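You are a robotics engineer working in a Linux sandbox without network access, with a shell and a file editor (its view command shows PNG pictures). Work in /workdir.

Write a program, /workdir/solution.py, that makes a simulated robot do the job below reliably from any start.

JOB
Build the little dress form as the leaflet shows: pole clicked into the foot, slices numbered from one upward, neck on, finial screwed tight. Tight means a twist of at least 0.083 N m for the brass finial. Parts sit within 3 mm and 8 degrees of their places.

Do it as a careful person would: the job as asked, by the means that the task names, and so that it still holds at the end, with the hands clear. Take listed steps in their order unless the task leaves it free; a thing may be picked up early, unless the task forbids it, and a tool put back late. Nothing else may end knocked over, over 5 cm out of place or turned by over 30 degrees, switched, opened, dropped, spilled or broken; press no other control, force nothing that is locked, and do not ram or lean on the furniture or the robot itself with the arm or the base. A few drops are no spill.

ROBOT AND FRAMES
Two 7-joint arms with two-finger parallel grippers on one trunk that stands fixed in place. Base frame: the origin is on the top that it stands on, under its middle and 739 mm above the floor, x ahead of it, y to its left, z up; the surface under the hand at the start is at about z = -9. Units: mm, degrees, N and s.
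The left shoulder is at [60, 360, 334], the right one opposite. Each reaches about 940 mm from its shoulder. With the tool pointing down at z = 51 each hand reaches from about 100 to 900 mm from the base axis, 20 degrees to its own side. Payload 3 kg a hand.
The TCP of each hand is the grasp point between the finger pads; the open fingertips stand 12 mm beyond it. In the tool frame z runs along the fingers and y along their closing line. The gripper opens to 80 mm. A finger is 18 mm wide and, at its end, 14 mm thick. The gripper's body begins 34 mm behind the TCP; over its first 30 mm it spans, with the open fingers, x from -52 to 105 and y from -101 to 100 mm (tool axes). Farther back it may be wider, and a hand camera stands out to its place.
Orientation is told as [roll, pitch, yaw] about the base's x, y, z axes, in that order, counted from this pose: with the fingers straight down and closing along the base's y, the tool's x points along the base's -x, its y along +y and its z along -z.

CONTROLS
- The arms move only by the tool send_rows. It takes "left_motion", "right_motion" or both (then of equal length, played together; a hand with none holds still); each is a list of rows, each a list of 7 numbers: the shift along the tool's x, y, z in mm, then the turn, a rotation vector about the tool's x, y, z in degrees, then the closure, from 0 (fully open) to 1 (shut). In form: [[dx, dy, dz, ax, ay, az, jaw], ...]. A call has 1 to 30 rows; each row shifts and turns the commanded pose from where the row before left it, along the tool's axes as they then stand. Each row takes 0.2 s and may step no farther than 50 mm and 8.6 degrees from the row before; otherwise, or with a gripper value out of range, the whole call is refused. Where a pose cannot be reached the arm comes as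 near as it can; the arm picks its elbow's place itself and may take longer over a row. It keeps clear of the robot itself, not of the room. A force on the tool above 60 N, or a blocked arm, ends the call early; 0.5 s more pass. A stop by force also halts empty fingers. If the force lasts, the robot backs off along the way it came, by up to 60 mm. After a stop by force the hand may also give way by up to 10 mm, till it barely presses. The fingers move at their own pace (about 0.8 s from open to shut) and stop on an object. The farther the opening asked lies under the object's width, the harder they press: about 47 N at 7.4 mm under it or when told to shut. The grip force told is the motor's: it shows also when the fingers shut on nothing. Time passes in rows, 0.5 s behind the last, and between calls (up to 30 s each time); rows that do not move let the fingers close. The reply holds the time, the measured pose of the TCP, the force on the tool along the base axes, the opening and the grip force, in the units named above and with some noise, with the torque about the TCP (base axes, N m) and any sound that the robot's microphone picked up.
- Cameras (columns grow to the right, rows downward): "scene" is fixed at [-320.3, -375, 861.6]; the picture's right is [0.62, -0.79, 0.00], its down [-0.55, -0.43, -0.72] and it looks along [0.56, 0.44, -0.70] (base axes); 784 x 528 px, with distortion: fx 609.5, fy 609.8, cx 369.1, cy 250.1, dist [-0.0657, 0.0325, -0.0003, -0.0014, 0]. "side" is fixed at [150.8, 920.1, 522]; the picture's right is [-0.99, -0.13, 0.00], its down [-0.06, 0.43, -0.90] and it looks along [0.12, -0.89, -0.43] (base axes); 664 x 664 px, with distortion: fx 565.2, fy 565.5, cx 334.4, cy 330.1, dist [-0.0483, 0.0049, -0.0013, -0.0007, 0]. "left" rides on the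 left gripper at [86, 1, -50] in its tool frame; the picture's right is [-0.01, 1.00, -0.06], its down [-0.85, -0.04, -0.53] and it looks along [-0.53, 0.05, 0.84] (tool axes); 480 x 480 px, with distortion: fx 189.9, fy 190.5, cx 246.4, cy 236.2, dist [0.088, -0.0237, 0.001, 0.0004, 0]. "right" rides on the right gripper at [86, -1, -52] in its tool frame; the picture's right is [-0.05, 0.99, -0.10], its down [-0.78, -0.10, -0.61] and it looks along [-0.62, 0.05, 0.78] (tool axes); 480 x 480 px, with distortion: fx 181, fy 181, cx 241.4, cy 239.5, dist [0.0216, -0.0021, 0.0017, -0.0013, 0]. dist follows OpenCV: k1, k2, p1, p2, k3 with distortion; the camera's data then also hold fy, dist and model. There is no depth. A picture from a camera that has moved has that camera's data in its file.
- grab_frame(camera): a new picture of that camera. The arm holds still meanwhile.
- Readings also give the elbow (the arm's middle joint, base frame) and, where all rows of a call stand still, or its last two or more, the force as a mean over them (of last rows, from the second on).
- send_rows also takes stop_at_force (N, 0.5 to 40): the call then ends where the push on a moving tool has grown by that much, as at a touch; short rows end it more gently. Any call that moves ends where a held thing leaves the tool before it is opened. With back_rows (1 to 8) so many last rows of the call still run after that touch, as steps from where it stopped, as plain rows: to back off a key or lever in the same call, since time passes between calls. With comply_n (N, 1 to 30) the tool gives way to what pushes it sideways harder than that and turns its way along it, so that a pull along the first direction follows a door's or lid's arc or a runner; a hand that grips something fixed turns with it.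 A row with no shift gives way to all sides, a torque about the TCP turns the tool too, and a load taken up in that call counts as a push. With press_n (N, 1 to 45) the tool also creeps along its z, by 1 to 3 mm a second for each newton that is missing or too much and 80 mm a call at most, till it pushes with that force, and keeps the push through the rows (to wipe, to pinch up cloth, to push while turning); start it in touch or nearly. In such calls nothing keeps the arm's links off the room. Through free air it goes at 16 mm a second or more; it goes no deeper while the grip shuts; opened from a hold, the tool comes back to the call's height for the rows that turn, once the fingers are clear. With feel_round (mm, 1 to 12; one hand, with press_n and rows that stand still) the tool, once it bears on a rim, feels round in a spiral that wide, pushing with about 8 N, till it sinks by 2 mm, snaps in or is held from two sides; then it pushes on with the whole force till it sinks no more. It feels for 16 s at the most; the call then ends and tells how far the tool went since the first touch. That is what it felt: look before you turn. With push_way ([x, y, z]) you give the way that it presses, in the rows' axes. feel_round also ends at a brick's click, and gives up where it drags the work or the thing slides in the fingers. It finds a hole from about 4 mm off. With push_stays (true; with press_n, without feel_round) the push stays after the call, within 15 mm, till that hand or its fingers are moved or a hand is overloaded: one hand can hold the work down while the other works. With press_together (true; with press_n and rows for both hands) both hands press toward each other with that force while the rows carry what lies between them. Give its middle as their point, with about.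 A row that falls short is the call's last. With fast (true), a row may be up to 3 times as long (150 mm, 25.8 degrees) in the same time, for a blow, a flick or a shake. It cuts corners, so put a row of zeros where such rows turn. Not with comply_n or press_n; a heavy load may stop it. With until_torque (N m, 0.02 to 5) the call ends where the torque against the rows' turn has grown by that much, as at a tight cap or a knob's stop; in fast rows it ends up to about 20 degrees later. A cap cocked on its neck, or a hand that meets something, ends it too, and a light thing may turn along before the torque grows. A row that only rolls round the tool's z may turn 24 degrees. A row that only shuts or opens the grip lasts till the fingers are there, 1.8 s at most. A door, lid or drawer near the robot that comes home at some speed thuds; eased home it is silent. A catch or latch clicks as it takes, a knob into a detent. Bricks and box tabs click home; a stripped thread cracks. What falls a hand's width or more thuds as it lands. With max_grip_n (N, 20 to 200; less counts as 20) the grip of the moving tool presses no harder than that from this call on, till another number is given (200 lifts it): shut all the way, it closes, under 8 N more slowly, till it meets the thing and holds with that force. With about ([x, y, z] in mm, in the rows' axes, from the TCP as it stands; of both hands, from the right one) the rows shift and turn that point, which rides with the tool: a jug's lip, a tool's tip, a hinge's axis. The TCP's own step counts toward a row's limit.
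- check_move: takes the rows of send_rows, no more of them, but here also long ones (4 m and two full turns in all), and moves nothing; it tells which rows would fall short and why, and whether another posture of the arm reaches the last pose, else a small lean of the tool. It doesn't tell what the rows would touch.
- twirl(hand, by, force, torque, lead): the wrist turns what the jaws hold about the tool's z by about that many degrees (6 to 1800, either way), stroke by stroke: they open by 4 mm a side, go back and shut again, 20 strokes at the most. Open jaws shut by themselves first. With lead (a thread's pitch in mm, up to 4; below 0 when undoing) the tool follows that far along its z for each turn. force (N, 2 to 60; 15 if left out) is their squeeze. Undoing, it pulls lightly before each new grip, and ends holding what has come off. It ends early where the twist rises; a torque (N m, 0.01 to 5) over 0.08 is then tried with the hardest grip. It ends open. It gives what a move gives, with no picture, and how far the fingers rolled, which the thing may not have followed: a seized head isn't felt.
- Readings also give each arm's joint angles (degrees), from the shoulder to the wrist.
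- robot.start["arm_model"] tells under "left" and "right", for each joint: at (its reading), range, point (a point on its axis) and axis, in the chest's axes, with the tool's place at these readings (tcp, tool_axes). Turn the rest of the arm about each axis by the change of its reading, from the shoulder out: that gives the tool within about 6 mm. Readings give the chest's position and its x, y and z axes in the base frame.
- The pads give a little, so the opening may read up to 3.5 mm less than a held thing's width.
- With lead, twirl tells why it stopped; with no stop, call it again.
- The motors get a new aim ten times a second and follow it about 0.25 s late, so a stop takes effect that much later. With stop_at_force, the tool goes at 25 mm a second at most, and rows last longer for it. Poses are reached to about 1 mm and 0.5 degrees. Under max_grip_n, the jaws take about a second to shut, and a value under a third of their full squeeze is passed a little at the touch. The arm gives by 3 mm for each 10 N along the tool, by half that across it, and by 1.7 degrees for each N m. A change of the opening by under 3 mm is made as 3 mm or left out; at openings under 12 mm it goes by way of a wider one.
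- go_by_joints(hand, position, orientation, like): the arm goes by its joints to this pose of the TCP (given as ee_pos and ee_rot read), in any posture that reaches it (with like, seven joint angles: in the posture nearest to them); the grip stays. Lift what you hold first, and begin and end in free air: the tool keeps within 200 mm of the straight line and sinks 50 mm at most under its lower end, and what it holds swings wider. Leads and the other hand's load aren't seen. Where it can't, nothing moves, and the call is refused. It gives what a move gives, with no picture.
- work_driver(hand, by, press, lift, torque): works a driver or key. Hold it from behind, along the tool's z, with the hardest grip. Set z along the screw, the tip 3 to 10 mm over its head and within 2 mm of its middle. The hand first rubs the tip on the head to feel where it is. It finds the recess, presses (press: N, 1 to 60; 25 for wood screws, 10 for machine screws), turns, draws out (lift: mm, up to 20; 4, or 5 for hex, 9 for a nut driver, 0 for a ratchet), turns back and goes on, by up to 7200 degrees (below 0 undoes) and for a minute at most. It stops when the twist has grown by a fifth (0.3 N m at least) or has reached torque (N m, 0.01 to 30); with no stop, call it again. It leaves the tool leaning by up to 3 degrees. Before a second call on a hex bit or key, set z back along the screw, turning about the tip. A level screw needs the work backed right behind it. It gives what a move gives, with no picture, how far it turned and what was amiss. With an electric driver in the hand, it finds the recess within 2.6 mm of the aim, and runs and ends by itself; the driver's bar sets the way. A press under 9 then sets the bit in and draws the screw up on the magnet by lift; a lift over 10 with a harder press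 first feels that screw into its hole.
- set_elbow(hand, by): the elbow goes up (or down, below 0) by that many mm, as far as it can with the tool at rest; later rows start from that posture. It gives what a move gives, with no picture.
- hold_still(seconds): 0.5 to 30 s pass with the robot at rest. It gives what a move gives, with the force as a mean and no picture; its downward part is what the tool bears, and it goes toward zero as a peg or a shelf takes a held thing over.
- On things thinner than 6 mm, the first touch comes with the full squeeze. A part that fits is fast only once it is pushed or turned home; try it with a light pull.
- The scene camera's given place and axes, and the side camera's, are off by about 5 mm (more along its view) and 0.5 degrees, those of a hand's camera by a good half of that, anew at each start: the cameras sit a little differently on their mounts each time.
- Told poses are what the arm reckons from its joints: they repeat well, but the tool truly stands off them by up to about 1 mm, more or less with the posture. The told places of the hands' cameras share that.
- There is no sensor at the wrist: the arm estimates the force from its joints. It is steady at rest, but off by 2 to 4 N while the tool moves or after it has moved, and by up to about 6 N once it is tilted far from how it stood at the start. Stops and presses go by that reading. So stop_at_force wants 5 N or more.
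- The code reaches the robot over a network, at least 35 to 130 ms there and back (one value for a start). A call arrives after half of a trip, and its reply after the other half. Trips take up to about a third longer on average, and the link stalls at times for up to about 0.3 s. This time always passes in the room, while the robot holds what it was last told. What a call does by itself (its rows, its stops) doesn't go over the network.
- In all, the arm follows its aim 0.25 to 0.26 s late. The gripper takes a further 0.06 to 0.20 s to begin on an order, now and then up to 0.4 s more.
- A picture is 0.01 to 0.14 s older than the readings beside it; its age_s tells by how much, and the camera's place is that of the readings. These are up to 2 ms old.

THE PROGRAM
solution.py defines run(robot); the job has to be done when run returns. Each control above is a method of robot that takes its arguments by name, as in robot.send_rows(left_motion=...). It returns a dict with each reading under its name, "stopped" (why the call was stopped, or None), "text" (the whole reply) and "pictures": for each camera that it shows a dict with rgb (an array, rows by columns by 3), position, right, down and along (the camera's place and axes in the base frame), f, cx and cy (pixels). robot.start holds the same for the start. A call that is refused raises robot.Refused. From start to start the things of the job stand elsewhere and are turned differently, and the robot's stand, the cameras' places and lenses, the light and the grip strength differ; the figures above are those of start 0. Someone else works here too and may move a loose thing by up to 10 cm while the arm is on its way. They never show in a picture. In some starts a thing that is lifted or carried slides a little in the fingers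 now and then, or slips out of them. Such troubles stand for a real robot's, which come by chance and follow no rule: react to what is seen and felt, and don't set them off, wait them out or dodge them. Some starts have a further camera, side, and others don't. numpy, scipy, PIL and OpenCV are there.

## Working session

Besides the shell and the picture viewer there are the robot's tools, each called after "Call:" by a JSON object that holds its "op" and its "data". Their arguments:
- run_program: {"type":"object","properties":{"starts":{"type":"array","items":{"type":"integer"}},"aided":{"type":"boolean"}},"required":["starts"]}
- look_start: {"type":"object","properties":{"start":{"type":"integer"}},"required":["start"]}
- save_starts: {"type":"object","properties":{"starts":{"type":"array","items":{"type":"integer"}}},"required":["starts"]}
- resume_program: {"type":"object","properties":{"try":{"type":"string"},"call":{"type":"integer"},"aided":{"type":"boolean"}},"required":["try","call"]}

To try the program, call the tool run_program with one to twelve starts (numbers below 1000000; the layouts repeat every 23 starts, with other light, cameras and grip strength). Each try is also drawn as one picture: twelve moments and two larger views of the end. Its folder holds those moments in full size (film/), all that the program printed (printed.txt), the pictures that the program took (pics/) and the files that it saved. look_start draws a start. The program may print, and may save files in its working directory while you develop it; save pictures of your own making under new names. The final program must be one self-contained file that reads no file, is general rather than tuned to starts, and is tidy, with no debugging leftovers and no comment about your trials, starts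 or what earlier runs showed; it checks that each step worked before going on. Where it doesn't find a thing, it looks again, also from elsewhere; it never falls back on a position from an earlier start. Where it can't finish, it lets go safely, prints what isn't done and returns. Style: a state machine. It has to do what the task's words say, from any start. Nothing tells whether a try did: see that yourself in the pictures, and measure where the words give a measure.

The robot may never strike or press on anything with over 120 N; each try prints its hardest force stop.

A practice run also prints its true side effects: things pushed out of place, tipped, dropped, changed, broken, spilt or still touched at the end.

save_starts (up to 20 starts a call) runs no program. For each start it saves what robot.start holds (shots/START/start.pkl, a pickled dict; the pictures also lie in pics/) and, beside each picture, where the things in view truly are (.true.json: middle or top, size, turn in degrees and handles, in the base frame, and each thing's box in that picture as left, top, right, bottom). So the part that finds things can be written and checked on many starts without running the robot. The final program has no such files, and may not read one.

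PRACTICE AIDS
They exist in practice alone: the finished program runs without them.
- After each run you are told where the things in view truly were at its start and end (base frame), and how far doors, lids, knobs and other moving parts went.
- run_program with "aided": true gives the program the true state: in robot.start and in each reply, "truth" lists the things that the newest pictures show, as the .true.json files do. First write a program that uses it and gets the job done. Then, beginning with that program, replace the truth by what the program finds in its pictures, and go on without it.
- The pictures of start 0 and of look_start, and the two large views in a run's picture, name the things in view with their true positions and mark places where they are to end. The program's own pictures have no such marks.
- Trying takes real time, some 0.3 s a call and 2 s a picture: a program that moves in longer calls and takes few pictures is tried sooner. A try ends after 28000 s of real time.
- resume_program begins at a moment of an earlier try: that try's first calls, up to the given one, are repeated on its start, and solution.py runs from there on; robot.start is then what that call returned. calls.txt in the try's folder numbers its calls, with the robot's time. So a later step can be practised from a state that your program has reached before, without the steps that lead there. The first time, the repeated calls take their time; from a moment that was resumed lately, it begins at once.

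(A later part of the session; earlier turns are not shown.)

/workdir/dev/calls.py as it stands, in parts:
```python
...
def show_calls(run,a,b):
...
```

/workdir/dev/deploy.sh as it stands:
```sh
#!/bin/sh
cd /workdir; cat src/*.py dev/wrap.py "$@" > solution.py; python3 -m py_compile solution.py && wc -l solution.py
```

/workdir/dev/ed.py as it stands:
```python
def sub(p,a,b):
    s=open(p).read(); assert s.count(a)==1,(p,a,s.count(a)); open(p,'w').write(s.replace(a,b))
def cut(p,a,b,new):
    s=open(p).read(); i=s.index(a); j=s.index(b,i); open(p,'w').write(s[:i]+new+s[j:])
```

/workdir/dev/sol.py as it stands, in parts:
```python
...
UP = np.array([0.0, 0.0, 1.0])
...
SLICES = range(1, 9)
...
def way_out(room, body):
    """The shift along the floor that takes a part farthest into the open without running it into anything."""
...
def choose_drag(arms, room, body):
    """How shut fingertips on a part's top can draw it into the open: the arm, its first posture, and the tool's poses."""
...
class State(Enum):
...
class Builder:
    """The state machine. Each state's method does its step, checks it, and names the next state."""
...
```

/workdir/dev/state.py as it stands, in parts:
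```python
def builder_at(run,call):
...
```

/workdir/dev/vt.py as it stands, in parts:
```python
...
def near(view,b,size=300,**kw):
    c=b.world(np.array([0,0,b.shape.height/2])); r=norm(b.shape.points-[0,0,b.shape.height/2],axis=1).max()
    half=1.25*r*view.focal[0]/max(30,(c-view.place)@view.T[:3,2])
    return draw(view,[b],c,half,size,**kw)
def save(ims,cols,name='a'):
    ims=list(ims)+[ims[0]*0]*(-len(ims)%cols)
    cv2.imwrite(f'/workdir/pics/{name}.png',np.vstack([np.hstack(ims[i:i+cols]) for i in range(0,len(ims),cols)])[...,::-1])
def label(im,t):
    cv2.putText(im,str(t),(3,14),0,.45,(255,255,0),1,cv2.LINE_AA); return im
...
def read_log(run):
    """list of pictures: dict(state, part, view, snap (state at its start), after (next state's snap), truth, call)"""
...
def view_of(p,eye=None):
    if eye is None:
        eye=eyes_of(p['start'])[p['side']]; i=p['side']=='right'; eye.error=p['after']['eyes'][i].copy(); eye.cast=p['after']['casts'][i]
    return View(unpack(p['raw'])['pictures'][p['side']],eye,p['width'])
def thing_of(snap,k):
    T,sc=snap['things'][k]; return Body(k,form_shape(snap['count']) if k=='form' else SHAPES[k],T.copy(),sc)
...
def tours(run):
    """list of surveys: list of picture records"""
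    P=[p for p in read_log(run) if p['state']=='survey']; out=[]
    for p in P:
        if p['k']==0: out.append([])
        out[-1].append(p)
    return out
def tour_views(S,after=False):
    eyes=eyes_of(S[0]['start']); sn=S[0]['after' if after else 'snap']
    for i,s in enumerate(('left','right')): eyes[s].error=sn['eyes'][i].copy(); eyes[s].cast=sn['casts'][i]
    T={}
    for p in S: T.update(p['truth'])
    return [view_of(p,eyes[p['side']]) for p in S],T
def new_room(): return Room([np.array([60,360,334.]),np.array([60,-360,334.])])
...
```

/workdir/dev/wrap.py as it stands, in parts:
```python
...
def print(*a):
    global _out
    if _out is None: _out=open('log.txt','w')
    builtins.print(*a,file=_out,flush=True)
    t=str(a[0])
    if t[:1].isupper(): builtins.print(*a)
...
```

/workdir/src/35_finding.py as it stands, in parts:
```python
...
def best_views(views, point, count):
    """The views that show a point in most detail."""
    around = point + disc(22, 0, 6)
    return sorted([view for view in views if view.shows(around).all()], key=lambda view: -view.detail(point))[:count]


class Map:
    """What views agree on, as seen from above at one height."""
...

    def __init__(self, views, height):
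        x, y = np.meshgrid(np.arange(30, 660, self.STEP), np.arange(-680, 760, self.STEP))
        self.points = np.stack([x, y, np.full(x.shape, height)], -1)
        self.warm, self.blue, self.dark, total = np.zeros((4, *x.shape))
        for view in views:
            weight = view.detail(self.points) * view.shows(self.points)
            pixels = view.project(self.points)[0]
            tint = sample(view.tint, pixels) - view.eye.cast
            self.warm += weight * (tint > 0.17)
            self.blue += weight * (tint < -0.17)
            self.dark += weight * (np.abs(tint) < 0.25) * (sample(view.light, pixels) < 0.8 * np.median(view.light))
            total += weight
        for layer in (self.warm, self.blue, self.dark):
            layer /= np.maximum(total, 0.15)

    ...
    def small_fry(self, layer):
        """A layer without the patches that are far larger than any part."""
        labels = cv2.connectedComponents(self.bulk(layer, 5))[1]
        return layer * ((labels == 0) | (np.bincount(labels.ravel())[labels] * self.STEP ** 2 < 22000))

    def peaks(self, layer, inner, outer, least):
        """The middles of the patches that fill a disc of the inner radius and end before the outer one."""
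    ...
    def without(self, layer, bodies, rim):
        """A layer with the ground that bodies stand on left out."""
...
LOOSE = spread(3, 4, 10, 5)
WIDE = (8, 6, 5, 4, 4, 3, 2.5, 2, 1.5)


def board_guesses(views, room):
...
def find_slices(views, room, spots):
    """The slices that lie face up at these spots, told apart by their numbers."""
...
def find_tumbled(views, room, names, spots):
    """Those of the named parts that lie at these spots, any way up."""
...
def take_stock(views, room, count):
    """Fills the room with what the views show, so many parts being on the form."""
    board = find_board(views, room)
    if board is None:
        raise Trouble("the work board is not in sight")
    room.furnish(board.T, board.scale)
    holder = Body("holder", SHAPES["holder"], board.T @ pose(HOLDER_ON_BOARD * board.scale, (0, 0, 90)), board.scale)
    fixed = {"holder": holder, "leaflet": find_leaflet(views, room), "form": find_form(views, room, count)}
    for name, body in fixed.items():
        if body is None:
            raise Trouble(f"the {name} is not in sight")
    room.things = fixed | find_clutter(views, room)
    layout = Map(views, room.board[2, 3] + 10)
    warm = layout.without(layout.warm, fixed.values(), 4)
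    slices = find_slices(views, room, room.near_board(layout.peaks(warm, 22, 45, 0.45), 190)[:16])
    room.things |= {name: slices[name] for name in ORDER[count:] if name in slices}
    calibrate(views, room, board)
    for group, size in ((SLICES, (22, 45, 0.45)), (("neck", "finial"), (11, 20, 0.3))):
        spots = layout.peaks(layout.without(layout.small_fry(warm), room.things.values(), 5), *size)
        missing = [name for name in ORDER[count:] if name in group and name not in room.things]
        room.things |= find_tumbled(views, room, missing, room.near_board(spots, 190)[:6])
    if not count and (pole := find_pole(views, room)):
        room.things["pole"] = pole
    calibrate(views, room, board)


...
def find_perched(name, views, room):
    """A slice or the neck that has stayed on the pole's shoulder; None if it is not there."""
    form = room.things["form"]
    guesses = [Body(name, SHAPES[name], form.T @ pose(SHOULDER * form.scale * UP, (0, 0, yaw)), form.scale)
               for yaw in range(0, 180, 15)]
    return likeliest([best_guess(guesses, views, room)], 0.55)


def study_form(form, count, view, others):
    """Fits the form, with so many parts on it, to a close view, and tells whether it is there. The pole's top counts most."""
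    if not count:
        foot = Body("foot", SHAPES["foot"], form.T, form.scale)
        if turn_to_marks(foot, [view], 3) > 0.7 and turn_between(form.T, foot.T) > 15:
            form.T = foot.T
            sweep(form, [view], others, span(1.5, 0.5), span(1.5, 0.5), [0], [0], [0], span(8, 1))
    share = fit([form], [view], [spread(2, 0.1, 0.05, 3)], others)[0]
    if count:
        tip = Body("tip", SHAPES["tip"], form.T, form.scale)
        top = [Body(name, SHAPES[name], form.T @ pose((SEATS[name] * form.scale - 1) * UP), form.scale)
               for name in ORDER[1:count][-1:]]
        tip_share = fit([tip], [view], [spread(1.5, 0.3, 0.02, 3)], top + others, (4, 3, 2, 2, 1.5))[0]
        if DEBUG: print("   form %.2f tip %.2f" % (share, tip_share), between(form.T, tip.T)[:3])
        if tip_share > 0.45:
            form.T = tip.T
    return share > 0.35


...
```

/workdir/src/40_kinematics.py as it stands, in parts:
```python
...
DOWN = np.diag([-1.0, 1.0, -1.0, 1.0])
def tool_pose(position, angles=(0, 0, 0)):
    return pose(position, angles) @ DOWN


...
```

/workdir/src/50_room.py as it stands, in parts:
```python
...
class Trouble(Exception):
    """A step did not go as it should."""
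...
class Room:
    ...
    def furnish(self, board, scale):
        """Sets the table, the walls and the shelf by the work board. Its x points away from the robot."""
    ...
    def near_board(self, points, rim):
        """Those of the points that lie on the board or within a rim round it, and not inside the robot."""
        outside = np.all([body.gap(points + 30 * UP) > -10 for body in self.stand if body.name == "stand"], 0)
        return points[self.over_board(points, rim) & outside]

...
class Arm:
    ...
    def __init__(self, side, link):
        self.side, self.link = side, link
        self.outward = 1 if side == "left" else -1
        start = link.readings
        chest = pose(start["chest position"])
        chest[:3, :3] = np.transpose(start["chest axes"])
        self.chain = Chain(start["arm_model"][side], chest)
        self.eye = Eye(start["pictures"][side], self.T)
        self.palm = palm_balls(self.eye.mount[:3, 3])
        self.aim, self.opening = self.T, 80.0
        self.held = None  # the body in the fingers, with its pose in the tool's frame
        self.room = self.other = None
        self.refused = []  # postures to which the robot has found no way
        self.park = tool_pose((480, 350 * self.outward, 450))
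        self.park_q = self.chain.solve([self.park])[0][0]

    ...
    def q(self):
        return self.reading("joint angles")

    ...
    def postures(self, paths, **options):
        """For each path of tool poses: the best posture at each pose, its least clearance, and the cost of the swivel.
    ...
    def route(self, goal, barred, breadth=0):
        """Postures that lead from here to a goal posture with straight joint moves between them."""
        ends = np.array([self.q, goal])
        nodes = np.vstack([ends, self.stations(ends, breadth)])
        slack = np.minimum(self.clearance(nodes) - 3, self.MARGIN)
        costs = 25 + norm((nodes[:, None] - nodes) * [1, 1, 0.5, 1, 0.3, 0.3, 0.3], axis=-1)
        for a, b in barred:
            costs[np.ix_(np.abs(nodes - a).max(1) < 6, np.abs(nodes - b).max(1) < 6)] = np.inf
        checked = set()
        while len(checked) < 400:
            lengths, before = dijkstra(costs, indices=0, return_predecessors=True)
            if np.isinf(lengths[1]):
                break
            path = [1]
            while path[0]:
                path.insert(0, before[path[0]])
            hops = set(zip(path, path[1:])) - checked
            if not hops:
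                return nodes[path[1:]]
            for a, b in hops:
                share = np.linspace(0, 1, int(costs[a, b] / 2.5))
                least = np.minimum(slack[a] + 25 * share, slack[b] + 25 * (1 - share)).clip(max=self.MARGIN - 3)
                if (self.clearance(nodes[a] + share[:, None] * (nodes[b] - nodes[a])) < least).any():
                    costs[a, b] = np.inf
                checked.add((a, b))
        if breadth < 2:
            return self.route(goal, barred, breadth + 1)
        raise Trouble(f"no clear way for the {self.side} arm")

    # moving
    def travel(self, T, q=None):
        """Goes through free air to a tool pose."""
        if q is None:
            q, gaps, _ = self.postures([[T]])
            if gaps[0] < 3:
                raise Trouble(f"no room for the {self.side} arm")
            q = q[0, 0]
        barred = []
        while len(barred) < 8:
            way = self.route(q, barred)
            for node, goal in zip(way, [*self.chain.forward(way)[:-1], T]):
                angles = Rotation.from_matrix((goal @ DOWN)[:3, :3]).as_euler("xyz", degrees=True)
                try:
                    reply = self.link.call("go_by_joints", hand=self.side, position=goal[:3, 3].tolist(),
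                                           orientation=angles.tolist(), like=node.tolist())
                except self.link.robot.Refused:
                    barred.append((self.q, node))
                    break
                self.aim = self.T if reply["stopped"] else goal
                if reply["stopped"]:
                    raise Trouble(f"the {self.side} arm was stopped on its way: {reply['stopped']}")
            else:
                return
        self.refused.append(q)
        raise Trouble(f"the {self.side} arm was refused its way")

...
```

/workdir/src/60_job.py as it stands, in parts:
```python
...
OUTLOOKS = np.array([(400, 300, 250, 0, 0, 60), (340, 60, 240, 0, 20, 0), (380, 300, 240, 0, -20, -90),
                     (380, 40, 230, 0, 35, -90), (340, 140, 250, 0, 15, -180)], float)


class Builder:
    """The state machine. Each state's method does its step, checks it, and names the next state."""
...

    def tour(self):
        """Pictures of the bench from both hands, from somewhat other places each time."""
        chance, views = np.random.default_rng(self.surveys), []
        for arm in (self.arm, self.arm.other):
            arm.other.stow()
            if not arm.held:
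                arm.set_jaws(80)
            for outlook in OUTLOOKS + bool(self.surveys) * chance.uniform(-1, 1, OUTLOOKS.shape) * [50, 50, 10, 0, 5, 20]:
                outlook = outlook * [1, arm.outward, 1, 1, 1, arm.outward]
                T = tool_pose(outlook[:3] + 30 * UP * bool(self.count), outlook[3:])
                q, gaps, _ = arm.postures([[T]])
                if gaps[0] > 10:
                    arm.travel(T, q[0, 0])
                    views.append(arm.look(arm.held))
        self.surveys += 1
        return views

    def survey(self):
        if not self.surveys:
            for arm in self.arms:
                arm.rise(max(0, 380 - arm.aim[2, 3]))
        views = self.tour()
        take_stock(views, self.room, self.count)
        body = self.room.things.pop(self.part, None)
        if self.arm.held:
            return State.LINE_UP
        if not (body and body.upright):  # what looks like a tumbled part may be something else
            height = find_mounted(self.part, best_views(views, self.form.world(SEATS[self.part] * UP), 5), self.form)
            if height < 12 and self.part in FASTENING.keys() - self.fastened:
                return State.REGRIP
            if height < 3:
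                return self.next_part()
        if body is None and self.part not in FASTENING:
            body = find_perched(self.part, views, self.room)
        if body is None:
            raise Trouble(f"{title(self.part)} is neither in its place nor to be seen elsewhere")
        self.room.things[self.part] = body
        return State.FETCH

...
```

```bash
cd /workdir && python3 - <<'E'
exec(open('dev/ed.py').read())
sub('src/35_finding.py','''    for group, size in ((SLICES, (22, 45, 0.45)), (("neck", "finial"), (11, 20, 0.3))):
''','''    for group, size in ((SLICES, large), (("neck", "finial"), small), (SLICES, small)):  # a slice on its edge looks small
''')
sub('src/35_finding.py','''    slices = find_slices(views, room, room.near_board(layout.peaks(warm, 22, 45, 0.45), 190)[:16])
''','''    large, small = (22, 45, 0.45), (11, 20, 0.3)
    slices = find_slices(views, room, room.near_board(layout.peaks(warm, *large), 190)[:16])
''')
E
./py <<'E'
S=tours('064_start1111'); sol.DEBUG=True
for k in (1,2,3):
    V,T=tour_views(S[k]); sn=S[k][0]['snap']
    room=new_room(); room.furnish(sn['board'],sn['scale']); room.things={n:thing_of(sn,n) for n in sn['things'] if not isinstance(n,tuple)}
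    t=time.time(); take_stock(V,room,sn['count']); b=room.things.get(4); print(k,time.time()-t,b and (b.middle,b.T[:3,2]))
    if b: save([near(v,b) for v in best_views(V,b.middle,4)],4)
E
```

```text
   slice 5 [0.93 0.87 0.88]
   slice 7 [0.84 0.5  0.47]
   slice 7 [0.92 0.92 0.92]
   slice 8 [0.91 0.73 0.85]
   slice 2 [0.77 0.51 0.58]
   slice 6 [0.86 0.87 0.81]
   guess 4 [  97.38 -137.76   -9.09] [0.15, 0.22]
   guess neck [493.33 289.21   6.11] [0.42, 0.43]
   guess finial [491.46 288.79  11.44] [0.79, 0.71]
   guess neck [  28.95 -226.92    7.98] [0.28, 0.55]
   guess neck [348.58 286.15   5.7 ] [0.93, 0.65]
   guess 4 [  16.26 -234.32   12.91] [0.29, 0.68]
   guess 4 [  62.9  -145.64   -0.75] [0.25, 0.28]
   guess 4 [  82.23 -126.07   -9.17] [0.12, 0.18]
   guess 4 [  96.42 -149.09   -9.29] [0.12, 0.21]
   guess 4 [ 104.89 -129.66    4.45] [0.11, 0.17]
1 40.34875774383545 (array([  16.19, -234.32,   12.8 ]), array([-0.63,  0.77, -0.09]))
   slice 5 [0.86 0.89 0.83]
   slice 7 [0.92 0.93 0.93]
   slice 8 [0.88 0.71 0.76]
   slice 6 [0.86 0.81 0.8 ]
   guess 4 [  99.39 -138.34   -2.12] [0.11, 0.21]
   guess neck [491.98 288.12   8.78] [0.41, 0.43]
   guess finial [491.97 288.4   12.16] [0.82, 0.71]
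   guess neck [  33.39 -221.74    6.09] [0.33, 0.52]
   guess neck [348.57 286.12   6.32] [0.94, 0.69]
   guess 4 [  20.71 -231.33   12.59] [0.23, 0.7]
   guess 4 [  63.   -144.98    0.76] [0.12, 0.28]
   guess 4 [  98.48 -150.58   -2.03] [0.11, 0.19]
   guess 4 [  90.33 -123.34    1.23] [0.11, 0.17]
   guess 4 [ 103.33 -132.79    3.25] [0.1, 0.18]
2 41.20620632171631 (array([  20.99, -231.04,   12.46]), array([-0.65,  0.75, -0.1 ]))
   slice 5 [0.93 0.85 0.76]
   slice 1 [0.88 0.53 0.28]
   slice 7 [0.93 0.9  0.91]
   slice 8 [0.89 0.71 0.79]
   slice 6 [0.86 0.83 0.82]
   guess 4 [  98.36 -137.55   -1.73] [0.12, 0.22]
   guess neck [491.97 291.87   3.25] [0.4, 0.38]
   guess finial [492.1  288.72  12.18] [0.81, 0.71]
   guess neck [  34.   -218.89    6.64] [0.26, 0.58]
   guess neck [348.74 286.31   6.39] [0.97, 0.75]
   guess 4 [  15.81 -233.26   12.71] [0.23, 0.69]
   guess 4 [  62.76 -145.22    0.06] [0.31, 0.31]
   guess 4 [  97.05 -148.83   -5.2 ] [0.11, 0.19]
   guess 4 [  98.32 -137.03   -2.69] [0.11, 0.22]
   guess 4 [  89.7  -122.55    0.34] [0.17, 0.19]
3 46.445289850234985 (array([  15.56, -233.45,   12.48]), array([-0.62,  0.79, -0.07]))
```

View /workdir/pics/a.png

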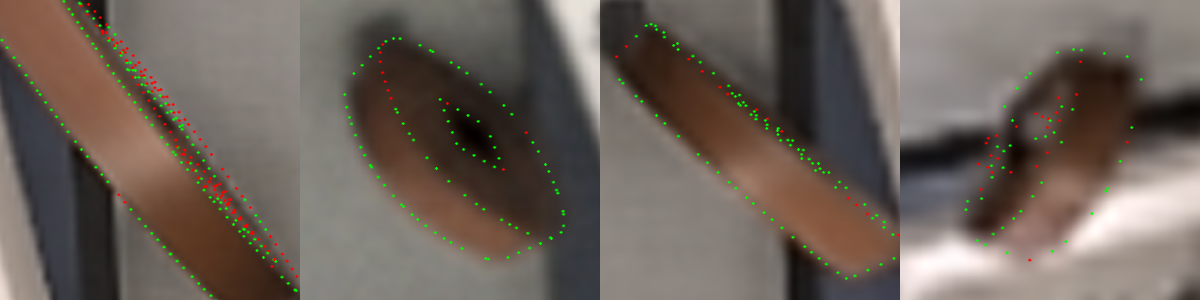

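```bash
cd /workdir && grep -n "^survey 4" runs/064_start1111/log.txt | head -2
```

```text
111:survey 4 call 130 pic 28 t 223.6
128:survey 4 call 155 pic 38 t 295.6
```

```bash
cd /workdir && ./py 064_start1111 130 SURVEY < dev/mkresume.py && cat > dev/one_part.py <<'E'

_next=Builder.next_part
def next_part(self):
    _next(self); return State.DONE
Builder.next_part=next_part
Builder.PATIENCE=9
E
dev/deploy.sh dev/res.py dev/one_part.py
```

```text
snapshot of survey count 4 first call of it: 131
2161 solution.py
```

Call:
{"op": "resume_program", "data": {"try": "064_start1111", "call": 130, "aided": true}}

```text
start 1111: the program ran to its end; ended at 1080 s after 274 calls; force stops 0; side effects: none; picture: runs/071_start1111/film.png
truly, at the start (base frame, mm): iron foot middle [307.0, 40.0, 26.0], turned -170.0 degrees; number one slice middle [277.0, 342.0, 5.0], turned 60.0 degrees; number two slice middle [208.0, 218.0, 4.0], turned -52.0 degrees; number three slice middle [179.0, -4.0, 3.0], turned 53.0 degrees; number four slice middle [460.0, 181.0, 5.0], turned -128.0 degrees; number five slice middle [345.0, 194.0, 5.0], turned 109.0 degrees; number six slice middle [286.0, -239.0, 5.0], turned 53.0 degrees; number seven slice middle [430.0, 83.0, 5.0], turned 13.0 degrees; number eight slice middle [462.0, -284.0, 5.0], turned -9.0 degrees; wooden neck middle [349.0, 286.0, 6.0], turned 134.0 degrees; flat pole middle [428.0, -97.0, 90.0], turned 84.0 degrees; brass finial middle [492.0, 289.0, 12.0], turned 50.0 degrees; leaflet middle [609.0, -12.0, 124.0], turned -97.0 degrees; blue work board middle [346.0, 22.0, 7.0], turned -96.0 degrees; orange t-shirt middle [375.0, 540.0, 22.0], its own corners (two of the hem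, then the upper outer ends) [[384.0, 504.0, -2.0], [390.0, 531.0, -8.0], [465.0, 587.0, -8.0], [270.0, 524.0, -8.0]], the middle of its top edge [361.0, 585.0, -7.0], 21% lying open
truly, at the end (base frame, mm): iron foot middle [307.0, 40.0, 26.0], turned -170.0 degrees; number one slice middle [308.0, 41.0, 63.0], turned 11.0 degrees; number two slice middle [307.0, 40.0, 79.0], turned -170.0 degrees; number three slice middle [307.0, 39.0, 95.0], turned 11.0 degrees; number four slice middle [17.0, -234.0, 13.0], turned -140.0 degrees; number five slice middle [345.0, 194.0, 5.0], turned 109.0 degrees; number six slice middle [286.0, -239.0, 5.0], turned 53.0 degrees; number seven slice middle [430.0, 83.0, 5.0], turned 13.0 degrees; number eight slice middle [462.0, -284.0, 5.0], turned -9.0 degrees; wooden neck middle [349.0, 286.0, 6.0], turned 134.0 degrees; flat pole middle [307.0, 40.0, 122.0], turned -169.0 degrees; brass finial middle [492.0, 289.0, 12.0], turned 50.0 degrees
SURVEY: slice 4 is neither in its place nor to be seen elsewhere
FETCH: no clear way for the right arm
SURVEY: slice 4 is neither in its place nor to be seen elsewhere
SURVEY: slice 4 is neither in its place nor to be seen elsewhere
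DRAG: no clear way for the right arm
DRAG: no clear way for the right arm
DRAG: no clear way for the right arm
DRAG: no clear way for the right arm
DRAG: no clear way for the right arm
DRAG: no clear way for the right arm
Not done: slice 4, slice 5, slice 6, slice 7, slice 8, the neck, the finial
```

```bash
cd /workdir && grep -v -E "reads|load [0-9]|slice [0-9] \[|guess|err mean" runs/071_start1111/log.txt | cut -c1-150 | head -60; ./py <<'E' | cut -c1-260 | grep "drag" | head -20
show_calls('071_start1111',22,390)
E
```

```text
survey 4 call 130 pic 0 t 223.6
   mounted 4 0.21 [ 0.15  0.49 -2.25]
   eyes [array([-0.6 ,  1.71, -2.05]), array([ 1.59, -0.72,  2.34])] scale 1.065 cpu 41 {8: 7}
SURVEY: slice 4 is neither in its place nor to be seen elsewhere
recover 4 call 153 pic 10 t 262.7
survey 4 call 155 pic 10 t 295.6
   mounted 4 0.3 [-0.03 -0.05 -0.9 ]
   eyes [array([-0.5 ,  1.84, -2.09]), array([ 2.  , -0.75,  2.26])] scale 1.064 cpu 49 {8: 7, 4: 95}
fetch 4 call 179 pic 20 t 337.8
FETCH: no clear way for the right arm
recover 4 call 181 pic 20 t 374.0
   recognise 4 0.0
survey 4 call 184 pic 21 t 388.2
   mounted 4 0.28 [ 0.19 -0.19 -0.85]
   eyes [array([-0.43,  1.77, -2.02]), array([ 1.62, -0.93,  2.34])] scale 1.064 cpu 46 {8: 7}
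SURVEY: slice 4 is neither in its place nor to be seen elsewhere
recover 4 call 207 pic 31 t 424.4
survey 4 call 209 pic 31 t 457.6
   mounted 4 0.28 [ 0.12 -0.04 -1.09]
   eyes [array([-0.5 ,  1.74, -1.94]), array([ 1.7 , -1.08,  2.54])] scale 1.064 cpu 44 {8: 7}
SURVEY: slice 4 is neither in its place nor to be seen elsewhere
recover 4 call 233 pic 41 t 496.9
survey 4 call 235 pic 41 t 529.9
   mounted 4 0.4 [-0.01 -0.3  -0.33]
   eyes [array([-0.55,  1.91, -2.2 ]), array([ 1.84, -0.72,  2.16])] scale 1.064 cpu 21 {8: 7, 4: 94}
fetch 4 call 259 pic 51 t 572.3
drag 4 call 259 pic 51 t 572.3
DRAG: no clear way for the right arm
recover 4 call 261 pic 51 t 601.8
   recognise 4 0.0
survey 4 call 264 pic 52 t 618.1
   mounted 4 0.32 [ 0.22 -0.3  -0.82]
   eyes [array([-0.54,  1.81, -1.86]), array([ 1.58, -1.  ,  2.57])] scale 1.064 cpu 50 {8: 7, 4: 93}
fetch 4 call 287 pic 62 t 657.6
drag 4 call 287 pic 62 t 657.6
DRAG: no clear way for the right arm
recover 4 call 289 pic 62 t 696.3
   recognise 4 0.0
survey 4 call 292 pic 63 t 713.1
   mounted 4 0.19 [ 0.    0.06 -0.96]
   eyes [array([-0.49,  1.8 , -2.18]), array([ 1.54, -0.71,  2.12])] scale 1.064 cpu 49 {8: 7, 4: 89}
fetch 4 call 315 pic 73 t 747.4
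drag 4 call 315 pic 73 t 747.4
DRAG: no clear way for the right arm
recover 4 call 317 pic 73 t 785.8
   recognise 4 0.0
survey 4 call 320 pic 74 t 803.4
   mounted 4 0.2 [-0.12  0.09 -1.21]
   eyes [array([-0.35,  1.85, -2.3 ]), array([ 1.62, -0.78,  2.14])] scale 1.064 cpu 51 {8: 7, 4: 82}
fetch 4 call 343 pic 84 t 838.3
drag 4 call 343 pic 84 t 838.3
DRAG: no clear way for the right arm
recover 4 call 345 pic 84 t 877.7
   recognise 4 0.0
survey 4 call 348 pic 85 t 894.3
   mounted 4 0.22 [ 0.09  0.18 -1.61]
   eyes [array([-0.29,  1.66, -2.28]), array([ 1.43, -0.82,  2.08])] scale 1.064 cpu 29 {8: 7, 4: 94}
fetch 4 call 371 pic 95 t 932.2
drag 4 call 371 pic 95 t 932.2
DRAG: no clear way for the right arm
130 drag go_by_ l   [480.2, 350.4, 449.7] [-0.2, 0.2, -0.1] F [-0.9, -1.0, 0.0] Tz 0.09 w 80.1   t 596.7
131 drag send_r r (3, [0.0, 0.0, 0.0, 0.0, 0.0, 0.0], 1.0) {'max_grip_n': 20} [479.9, -349.7, 449.9] [0.0, 0.0, -0.1] F [-1.1, 1.5, -0.5] Tz 0.08 w 0.0   t 601.8
158 drag go_by_ l   [480.2, 349.6, 450.2] [0.0, 0.0, 0.0] F [-2.5, -2.7, -0.3] Tz -0.12 w 80.1   t 691.4
159 drag send_r r (3, [0.0, 0.0, 0.0, 0.0, 0.0, 0.0], 1.0) {'max_grip_n': 20} [480.1, -350.5, 450.0] [0.0, 0.1, 0.0] F [2.6, 2.4, 0.2] Tz 0.13 w 0.0   t 696.3
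186 drag go_by_ l   [480.1, 350.1, 450.3] [0.0, 0.0, 0.0] F [-1.6, -1.4, -0.5] Tz -0.07 w 80.1   t 780.9
187 drag send_r r (3, [0.0, 0.0, 0.0, 0.0, 0.0, 0.0], 1.0) {'max_grip_n': 20} [480.0, -350.4, 450.3] [0.1, 0.1, -0.1] F [1.3, 0.4, -0.4] Tz 0.04 w 0.0   t 785.8
214 drag go_by_ l   [479.9, 349.7, 450.1] [0.0, 0.0, 0.2] F [-1.7, -0.2, -1.1] Tz -0.05 w 80.1   t 872.7
215 drag send_r r (3, [0.0, 0.0, 0.0, 0.0, 0.0, 0.0], 1.0) {'max_grip_n': 20} [480.0, -350.3, 449.9] [0.2, 0.0, 0.1] F [0.5, 0.5, -0.7] Tz 0.0 w 0.0   t 877.7
242 drag go_by_ l   [480.4, 350.6, 450.2] [0.0, 0.1, 0.0] F [-0.4, 0.3, -0.4] Tz -0.02 w 80.1   t 965.5
243 drag send_r r (3, [0.0, 0.0, 0.0, 0.0, 0.0, 0.0], 1.0) {'max_grip_n': 20} [479.8, -350.1, 450.0] [0.1, 0.0, 0.1] F [1.1, 0.5, 0.5] Tz 0.01 w 0.0   t 970.4
270 drag go_by_ l   [480.1, 349.8, 449.7] [0.0, 0.0, 0.0] F [0.5, -1.6, 0.2] Tz -0.02 w 80.1   t 1056.9
271 drag send_r r (3, [0.0, 0.0, 0.0, 0.0, 0.0, 0.0], 1.0) {'max_grip_n': 20} [480.0, -349.9, 450.0] [0.0, -0.1, 0.1] F [0.5, -1.5, 0.7] Tz 0.03 w 0.0   t 1061.9
```

```bash
cd /workdir && diff -r src dev/keep/src_w12a | head -5; ./py <<'E' | cut -c1-260
B=builder_at('071_start1111',131); b=B.room.things[4]
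for a in B.arms: B.link.readings[a.side+'_joint angles']=a.park_q; a.held=None
print(b.middle, way_out(B.room,b))
for arms in (B.arms[:1],B.arms[1:]):
    try: a,q,w=choose_drag(arms,B.room,b)
    except Trouble as e: print(arms[0].side,e); continue
    print(a.side,q,w[2][:3,3],(w[3]-w[2])[:3,3],Rotation.from_matrix((w[2]@DOWN)[:3,:3]).as_euler('xyz',degrees=True))
    print(why(a,q[None],0))
    for s in np.linspace(0,1,11): print(round(s,1),why(a,(q+s*(a.park_q-q))[None],0))
E
```

```text
diff -r src/35_finding.py dev/keep/src_w12a/35_finding.py
240c240
<         name, [(0, 0), (22, 0), (0, 18), (180, 0), (202, 0), (180, 18), (90, 0)])
---
>         name, [(0, 0), (22, 0), (0, 18), (180, 0), (202, 0), (180, 18)])
[  16.09 -233.8    12.94] [25.  43.3  0. ]
left [  49.18   31.     40.    126.76 -105.4    19.61   99.81] [  20.06 -228.56   49.89] [25.  43.3  0. ] [  0. -32. -80.]
[(20, 'stand', 5, [-5.0, -87.0, 313.0]), (27, 'stand', 6, [18.0, -216.0, 170.0])]
0.0 [(20, 'stand', 5, [-5.0, -87.0, 313.0]), (27, 'stand', 6, [18.0, -216.0, 170.0])]
0.1 [(3, 'stand', 6, [47.0, -242.0, 159.0]), (37, 'other', 6, 0)]
0.2 [(42, 'stand', 6, [219.0, -164.0, 227.0]), (47, 'stand', 6, [163.0, -222.0, 213.0])]
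0.3 [(42, 'stand', 6, [258.0, -167.0, 280.0]), (44, 'leaflet', 6, [356.0, -166.0, 263.0])]
0.4 [(41, 'stand', 2, [92.0, 341.0, 582.0]), (41, 'leaflet', 6, [349.0, -123.0, 317.0])]
0.5 [(41, 'board', 6, [524.0, 70.0, 372.0]), (45, 'stand', 2, [71.0, 355.0, 585.0])]
0.6 [(41, 'stand', 4, [300.0, 112.0, 507.0]), (45, 'leaflet', 6, [546.0, 141.0, 399.0])]
0.7 [(40, 'leaflet', 6, [543.0, 190.0, 349.0]), (42, 'board', 6, [503.0, 86.0, 394.0])]
0.8 [(42, 'wall', 6, [518.0, 257.0, 448.0]), (56, 'leaflet', 6, [530.0, 155.0, 401.0])]
0.9 [(43, 'wall', 6, [517.0, 261.0, 467.0]), (74, 'stand', 2, [30.0, 357.0, 659.0])]
1.0 [(41, 'wall', 6, [471.0, 259.0, 494.0]), (42, 'shelf', 5, [480.0, 350.0, 692.0])]
right [ 125.22   -3.61    0.    168.39  -12.31   62.81 -184.32] [  13.87 -231.94   49.66] [25.  43.3  0. ] [  0. -48. -40.]
[(29, 'stand', 6, [-2.0, -235.0, 100.0]), (40, 'stand', 6, [-30.0, -144.0, 149.0])]
0.0 [(29, 'stand', 6, [-2.0, -235.0, 100.0]), (40, 'stand', 6, [-30.0, -144.0, 149.0])]
0.1 [(-23, 'stand', 5, [-90.0, -38.0, 295.0]), (41, 'stand', 6, [5.0, -185.0, 113.0])]
0.2 [(-41, 'stand', 5, [-11.0, -8.0, 303.0]), (41, 'board', 6, [-47.0, -60.0, 168.0])]
0.3 [(2, 'stand', 4, [-4.0, -58.0, 382.0]), (40, 'board', 5, [63.0, 42.0, 368.0])]
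0.4 [(43, 'form', 6, [252.0, -21.0, 239.0]), (48, 'board', 5, [140.0, -45.0, 421.0])]
0.5 [(34, 'form', 6, [271.0, 22.0, 237.0]), (40, 'stand', 6, [230.0, -60.0, 225.0])]
0.6 [(41, 'stand', 6, [284.0, -45.0, 313.0]), (41, 'leaflet', 6, [344.0, -58.0, 314.0])]
0.7 [(40, 'board', 6, [300.0, -109.0, 403.0]), (44, 'leaflet', 6, [376.0, -125.0, 299.0])]
0.8 [(43, 'board', 6, [423.0, -184.0, 346.0]), (44, 'stand', 2, [3.0, -326.0, 658.0])]
0.9 [(55, 'shelf', 4, [218.0, -306.0, 673.0]), (80, 'stand', 2, [13.0, -371.0, 657.0])]
1.0 [(42, 'shelf', 5, [480.0, -350.0, 692.0]), (69, 'stand', 2, [-1.0, -361.0, 655.0])]
```

```bash
cd /workdir && python3 - <<'E'
exec(open('dev/ed.py').read())
R='src/50_room.py'
sub(R,'''        """Postures that lead from here to a goal posture with straight joint moves between them."""''','''        """Postures that lead from here to a goal posture with straight joint moves between them; None if there are none."""''')
sub(R,'''        if breadth < 2:
            return self.route(goal, barred, breadth + 1)
        raise Trouble(f"no clear way for the {self.side} arm")
''','''        return self.route(goal, barred, breadth + 1) if breadth < 2 else None
''')
sub(R,'''        while len(barred) < 8:
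            way = self.route(q, barred)
''','''        while len(barred) < 8 and (way := self.route(q, barred)) is not None:
''')
sub(R,'''        raise Trouble(f"the {self.side} arm was refused its way")''','''        raise Trouble(f"no clear way for the {self.side} arm")''')
sub(R,'''postures to which the robot has found no way''','''postures to which no way has been found''')
E
dev/deploy.sh dev/res.py dev/one_part.py
```

```text
2158 solution.py
```

Call:
{"op": "resume_program", "data": {"try": "064_start1111", "call": 130, "aided": true}}

```text
start 1111: the program ran to its end; ended at 1039 s after 274 calls; force stops 0; side effects: none; picture: runs/072_start1111/film.png
truly, at the start (base frame, mm): iron foot middle [307.0, 40.0, 26.0], turned -170.0 degrees; number one slice middle [277.0, 342.0, 5.0], turned 60.0 degrees; number two slice middle [208.0, 218.0, 4.0], turned -52.0 degrees; number three slice middle [179.0, -4.0, 3.0], turned 53.0 degrees; number four slice middle [460.0, 181.0, 5.0], turned -128.0 degrees; number five slice middle [345.0, 194.0, 5.0], turned 109.0 degrees; number six slice middle [286.0, -239.0, 5.0], turned 53.0 degrees; number seven slice middle [430.0, 83.0, 5.0], turned 13.0 degrees; number eight slice middle [462.0, -284.0, 5.0], turned -9.0 degrees; wooden neck middle [349.0, 286.0, 6.0], turned 134.0 degrees; flat pole middle [428.0, -97.0, 90.0], turned 84.0 degrees; brass finial middle [492.0, 289.0, 12.0], turned 50.0 degrees; leaflet middle [609.0, -12.0, 124.0], turned -97.0 degrees; blue work board middle [346.0, 22.0, 7.0], turned -96.0 degrees; orange t-shirt middle [375.0, 540.0, 22.0], its own corners (two of the hem, then the upper outer ends) [[384.0, 504.0, -2.0], [390.0, 531.0, -8.0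], [465.0, 587.0, -8.0], [270.0, 524.0, -8.0]], the middle of its top edge [361.0, 585.0, -7.0], 21% lying open
truly, at the end (base frame, mm): 
DRAG: no clear way for the right arm
DRAG: no clear way for the right arm
DRAG: no clear way for the right arm
SURVEY: slice 4 is neither in its place nor to be seen elsewhere
SURVEY: slice 4 is neither in its place nor to be seen elsewhere
SURVEY: slice 4 is neither in its place nor to be seen elsewhere
SURVEY: slice 4 is neither in its place nor to be seen elsewhere
SURVEY: slice 4 is neither in its place nor to be seen elsewhere
SURVEY: slice 4 is neither in its place nor to be seen elsewhere
Not done: slice 4, slice 5, slice 6, slice 7, slice 8, the neck, the finial
```

```bash
cd /workdir && R=$(ls runs | tail -1); echo $R; grep -v -E "reads|load [0-9]|slice [0-9] \[|guess|err mean|mounted 4 0.[1-4]" runs/$R/log.txt | cut -c1-150 | head -70; ./py $R <<'E' | cut -c1-260 | grep "drag" | tail -8
show_calls(sys.argv[1],22,390)
E
```

```text
072_start1111
survey 4 call 130 pic 0 t 223.6
   eyes [array([-0.69,  1.65, -1.92]), array([ 1.5 , -0.85,  2.41])] scale 1.064 cpu 49 {8: 7, 4: 95}
fetch 4 call 153 pic 10 t 262.8
drag 4 call 153 pic 10 t 262.8
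DRAG: no clear way for the right arm
recover 4 call 155 pic 10 t 301.3
   recognise 4 0.0
survey 4 call 158 pic 11 t 318.1
   eyes [array([-0.45,  2.05, -2.18]), array([ 1.86, -0.78,  2.34])] scale 1.064 cpu 52 {8: 7, 4: 95}
fetch 4 call 181 pic 21 t 356.9
drag 4 call 181 pic 21 t 356.9
DRAG: no clear way for the right arm
recover 4 call 183 pic 21 t 396.3
   recognise 4 0.0
survey 4 call 186 pic 22 t 415.0
   eyes [array([-0.37,  1.85, -2.38]), array([ 1.53, -0.82,  2.06])] scale 1.064 cpu 52 {8: 7, 4: 94}
fetch 4 call 209 pic 32 t 451.3
drag 4 call 209 pic 32 t 451.3
DRAG: no clear way for the right arm
recover 4 call 211 pic 32 t 490.4
   recognise 4 0.0
survey 4 call 214 pic 33 t 506.1
   eyes [array([-0.57,  1.76, -1.98]), array([ 1.83, -0.98,  2.36])] scale 1.064 cpu 54 {8: 7}
SURVEY: slice 4 is neither in its place nor to be seen elsewhere
recover 4 call 237 pic 43 t 543.1
survey 4 call 239 pic 43 t 576.1
   eyes [array([-0.56,  1.67, -1.96]), array([ 1.78, -0.8 ,  2.47])] scale 1.064 cpu 25 {8: 7, 4: 94}
fetch 4 call 263 pic 53 t 617.0
drag 4 call 263 pic 53 t 617.0
   ! 269 send_rows ['stopped in row 7 (right hand): the force on the tool changed by as much as was asked; the ']
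recover 4 call 270 pic 53 t 664.3
   recognise 4 0.07
survey 4 call 274 pic 54 t 668.8
   eyes [array([-0.47,  1.83, -1.89]), array([ 1.65, -0.94,  2.57])] scale 1.064 cpu 44 {8: 7}
SURVEY: slice 4 is neither in its place nor to be seen elsewhere
recover 4 call 297 pic 64 t 711.2
survey 4 call 299 pic 64 t 744.2
   eyes [array([-0.63,  1.5 , -1.7 ]), array([ 1.71, -0.88,  2.47])] scale 1.064 cpu 42 {8: 7}
SURVEY: slice 4 is neither in its place nor to be seen elsewhere
recover 4 call 323 pic 74 t 782.3
survey 4 call 325 pic 74 t 815.3
   eyes [array([-0.45,  1.87, -2.12]), array([ 1.6 , -0.84,  2.37])] scale 1.064 cpu 46 {8: 7}
SURVEY: slice 4 is neither in its place nor to be seen elsewhere
recover 4 call 349 pic 84 t 853.6
survey 4 call 351 pic 84 t 886.6
   eyes [array([-0.43,  1.49, -2.11]), array([ 1.53, -0.82,  2.22])] scale 1.064 cpu 44 {8: 7}
SURVEY: slice 4 is neither in its place nor to be seen elsewhere
recover 4 call 375 pic 94 t 928.6
survey 4 call 377 pic 94 t 961.9
   eyes [array([-0.4 ,  1.96, -2.1 ]), array([ 1.51, -0.87,  2.09])] scale 1.064 cpu 43 {8: 7}
SURVEY: slice 4 is neither in its place nor to be seen elsewhere
recover 4 call 401 pic 104 t 1002.2
leave 4 call 403 pic 104 t 1035.2
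Not done: slice 4, slice 5, slice 6, slice 7, slice 8, the neck, the finial
81 drag send_r r (3, [0.0, 0.0, 0.0, 0.0, 0.0, 0.0], 1.0) {'max_grip_n': 20} [479.6, -349.9, 450.0] [0.1, 0.0, 0.0] F [0.2, 0.2, -0.7] Tz -0.02 w 0.0   t 490.4
134 drag go_by_ l   [480.0, 349.9, 450.4] [-0.1, 0.1, 0.0] F [-1.0, -0.5, -0.8] Tz -0.12 w 80.1   t 645.9
135 drag send_r r (3, [0.0, 0.0, 0.0, 0.0, 0.0, 0.0], 1.0) {'max_grip_n': 20} [479.9, -350.1, 449.9] [-0.1, 0.0, 0.0] F [1.6, -0.2, -0.3] Tz 0.1 w 0.0   t 650.9
136 drag go_by_ r   [20.5, -208.8, 151.4] [0.0, -48.0, -100.2] F [-0.1, 1.7, 1.3] Tz 0.06 w 0.0   t 655.9
137 drag go_by_ r   [21.0, -209.1, 101.7] [0.2, -48.1, -100.3] F [1.0, 1.2, 2.4] Tz -0.11 w 0.0   t 657.2
138 drag send_r r (2, [-0.0, 0.0, 30.0, 0.0, 0.0, -0.0], 1.0)  [17.0, -230.4, 81.6] [0.2, -48.0, -100.3] F [0.1, 2.9, 1.0] Tz 0.02 w 0.0   t 658.2
139 drag send_r r (7, [25.3, -0.0, 22.8, 0.0, 0.0, -0.0], 1.0) {'stop_at_force': 7} [16.8, -230.5, 51.4] [0.2, -48.0, -100.3] F [0.3, 1.4, 1.8] Tz 0.16 w 0.0 stopped in row 7 (right hand):  t 660.4
140 drag send_r r (17, [31.5, 17.0, -34.9, 0.0, -0.0, -0.0], 1.0) {'press_n': 9, 'push_way': [0.7431448254773942, -0.0023357016980560807, 0.6691265297862214]} [41.8, -186.7, 42.9] [0.2, -48.0, -100.3] F [-0.2, 0.3, 1.4] Tz 0.07 w 0.0   t 664.3
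```

```bash
cd /workdir && ./py <<'E'
P=read_log('072_start1111'); ims=[]
for i in (53,54,55,57,58,60):
    p=P[i]; print(i,p['state'],p['truth'].get(4,{}).get('centre')); ims.append(label(cv2.resize(view_of(p).image.astype('u1'),(400,400)),i))
save(ims,3)
show_calls('072_start1111',140,144)
E
```

```text
53 recover None
54 survey None
55 survey None
57 survey None
58 survey None
60 survey None
140 drag send_r r (17, [31.5, 17.0, -34.9, 0.0, -0.0, -0.0], 1.0) {'press_n': 9, 'push_way': [0.7431448254773942, -0.0023357016980560807, 0.6691265297862214]} [41.8, -186.7, 42.9] [0.2, -48.0, -100.3] F [-0.2, 0.3, 1.4] Tz 0.07 w 0.0   t 664.3
141 recover hold_s r  {'seconds': 1} [41.7, -186.7, 43.0] [0.2, -48.0, -100.3] F [-0.2, 0.4, 1.5] Tz 0.07 w 0.0   t 665.9
142 recover send_r r (3, [-29.7, 0.1, -26.8, 0.0, -0.0, -0.0], 1.0)  [41.5, -186.7, 82.6] [0.2, -47.9, -100.3] F [0.4, 1.1, 1.4] Tz -0.1 w 0.0   t 667.0
143 recover send_r r (3, [0.0, 0.0, 0.0, 0.0, 0.0, 0.0], 0.12) {'max_grip_n': 200} [41.5, -186.5, 82.6] [0.2, -48.0, -100.3] F [0.7, 0.8, 1.1] Tz -0.09 w 69.9   t 668.8
144 recover pic {'camera': 'right'}
```

View /workdir/pics/a.png

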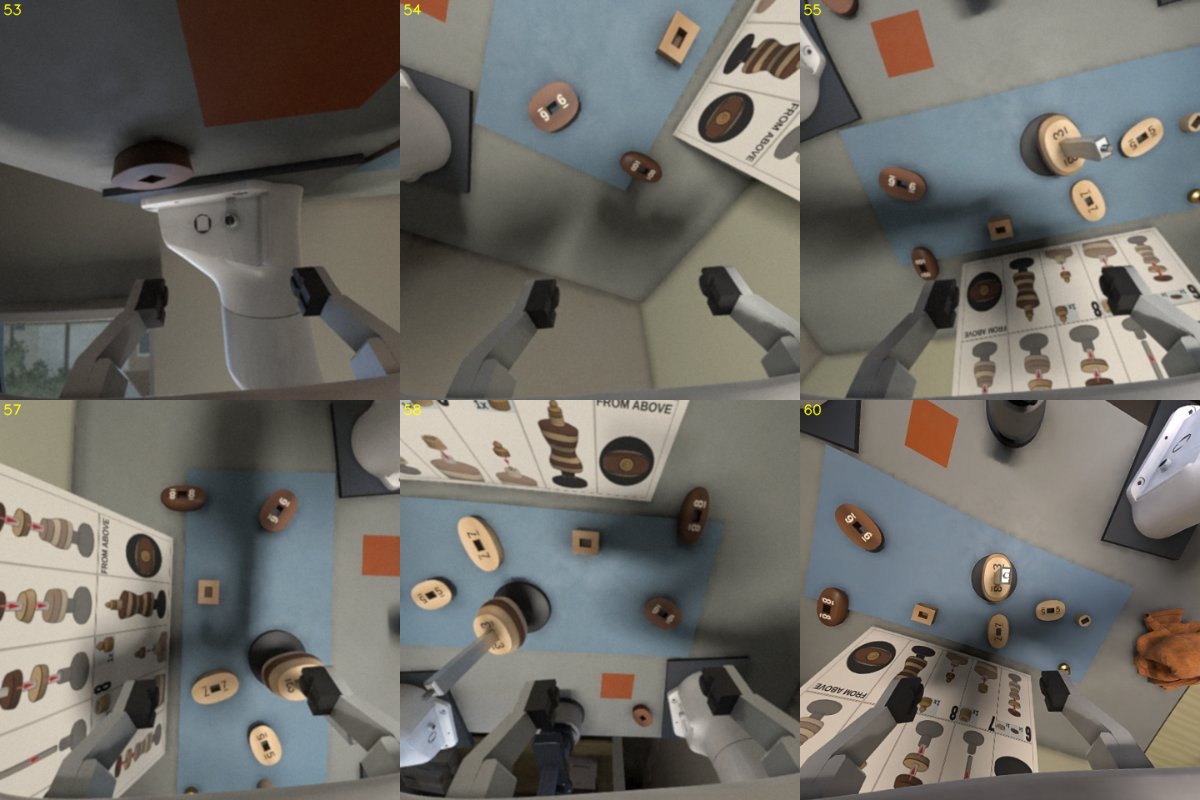

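```bash
cd /workdir && python3 - <<'E'
exec(open('dev/ed.py').read())
F='src/35_finding.py'; J='src/60_job.py'
sub(F,'''    for group, size in ((SLICES, large), (("neck", "finial"), small), (SLICES, small)):  # a slice on its edge looks small
''','''    for group, size in ((SLICES, LARGE), (("neck", "finial"), SMALL)):
''')
sub(F,'''    large, small = (22, 45, 0.45), (11, 20, 0.3)
    slices = find_slices(views, room, room.near_board(layout.peaks(warm, *large), 190)[:16])
''','''    slices = find_slices(views, room, room.near_board(layout.peaks(warm, *LARGE), 190)[:16])
''')
sub(F,'''WIDE = (8, 6, 5, 4, 4, 3, 2.5, 2, 1.5)
''','''WIDE = (8, 6, 5, 4, 4, 3, 2.5, 2, 1.5)
LARGE, SMALL = (22, 45, 0.45), (11, 20, 0.3)  # the peaks that a slice and a smaller part make on a map
''')
sub(F,'''    def __init__(self, views, height):
        x, y = np.meshgrid(np.arange(30, 660, self.STEP), np.arange(-680, 760, self.STEP))''','''    def __init__(self, views, height, depths=(30, 660)):
        x, y = np.meshgrid(np.arange(*depths, self.STEP), np.arange(-680, 760, self.STEP))''')
sub(F,'''def study_form(form, count, view, others):''','''def find_stray(name, views, room):
    """A part that has rolled far from the board, or stands on its edge and so looks small; None if there is none."""
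    layout = Map(views, room.board[2, 3] + 10, (-100, 800))
    warm = layout.without(layout.small_fry(layout.warm), room.things.values(), 5)
    spots = [room.near_board(layout.peaks(warm, *size), 320)[:8] for size in [LARGE] * (name in SLICES) + [SMALL]]
    return find_tumbled(views, room, [name], np.vstack(spots)).get(name)


def study_form(form, count, view, others):''')
sub(J,'''                     (380, 40, 230, 0, 35, -90), (340, 140, 250, 0, 15, -180)], float)
''','''                     (380, 40, 230, 0, 35, -90), (340, 140, 250, 0, 15, -180)], float)
FAR_OUTLOOKS = np.array([(220, 150, 200, 0, 35, 0), (170, 140, 190, 0, 20, 50), (480, 430, 230, 0, 25, -90),
                         (300, 480, 220, 0, 30, 0)], float)
''')
sub(J,'''    def tour(self):''','''    def tour(self, outlooks):''')
sub(J,'''for outlook in OUTLOOKS + bool(self.surveys) * chance.uniform(-1, 1, OUTLOOKS.shape)''','''for outlook in outlooks + bool(self.surveys) * chance.uniform(-1, 1, outlooks.shape)''')
sub(J,'''views = self.tour()''','''views = self.tour(OUTLOOKS)''')
sub(J,'''            body = find_perched(self.part, views, self.room)
''','''            body = find_perched(self.part, views, self.room)
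        if body is None and self.part != "pole":
            body = find_stray(self.part, views + self.tour(FAR_OUTLOOKS), self.room)
''')
E
./py <<'E' | cut -c1-200
B=builder_at('072_start1111',131)
for a in B.arms: B.link.readings[a.side+'_joint angles']=a.park_q; a.held=None
rng=np.random.default_rng(0)
for a in B.arms:
    for o in FAR_OUTLOOKS:
        O=(o+rng.uniform(-1,1,(20,6))*[50,50,10,0,5,20])*[1,a.outward,1,1,1,a.outward]
        q,g,c=a.postures([[tool_pose(x[:3]+30*UP,x[3:])] for x in O]); print(a.side,o,(g>10).mean(),np.median(g).round(),np.median(c),np.median(q[:,0],0).round())
E
sed -i 's/PATIENCE=9/PATIENCE=18/' dev/one_part.py; dev/deploy.sh dev/res.py dev/one_part.py
```

```text
left [220. 150. 200.   0.  35.   0.] 1.0 40.0 0.0 [ 38. -24.   0. 160.  23.  76.  29.]
left [170. 140. 190.   0.  20.  50.] 0.45 -99.0 0.0 [0. 0. 0. 0. 0. 0. 0.]
left [480. 430. 230.   0.  25. -90.] 1.0 45.0 0.0 [ -3. -12.   0. 146. -32.  52. -71.]
left [300. 480. 220.   0.  30.   0.] 1.0 51.0 0.0 [-21. -25.   0. 155. -13.  78. -20.]
right [220. 150. 200.   0.  35.   0.] 1.0 40.0 0.0 [ 39. -25.   0. 160.  20.  76.  25.]
right [170. 140. 190.   0.  20.  50.] 0.3 -99.0 0.0 [0. 0. 0. 0. 0. 0. 0.]
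right [480. 430. 230.   0.  25. -90.] 0.95 53.0 0.0 [ -3. -17.   0. 150. -30.  52. -73.]
right [300. 480. 220.   0.  30.   0.] 0.7 24.0 0.0 [-21. -22.   0. 152.  -8.  79. -12.]
2170 solution.py
```

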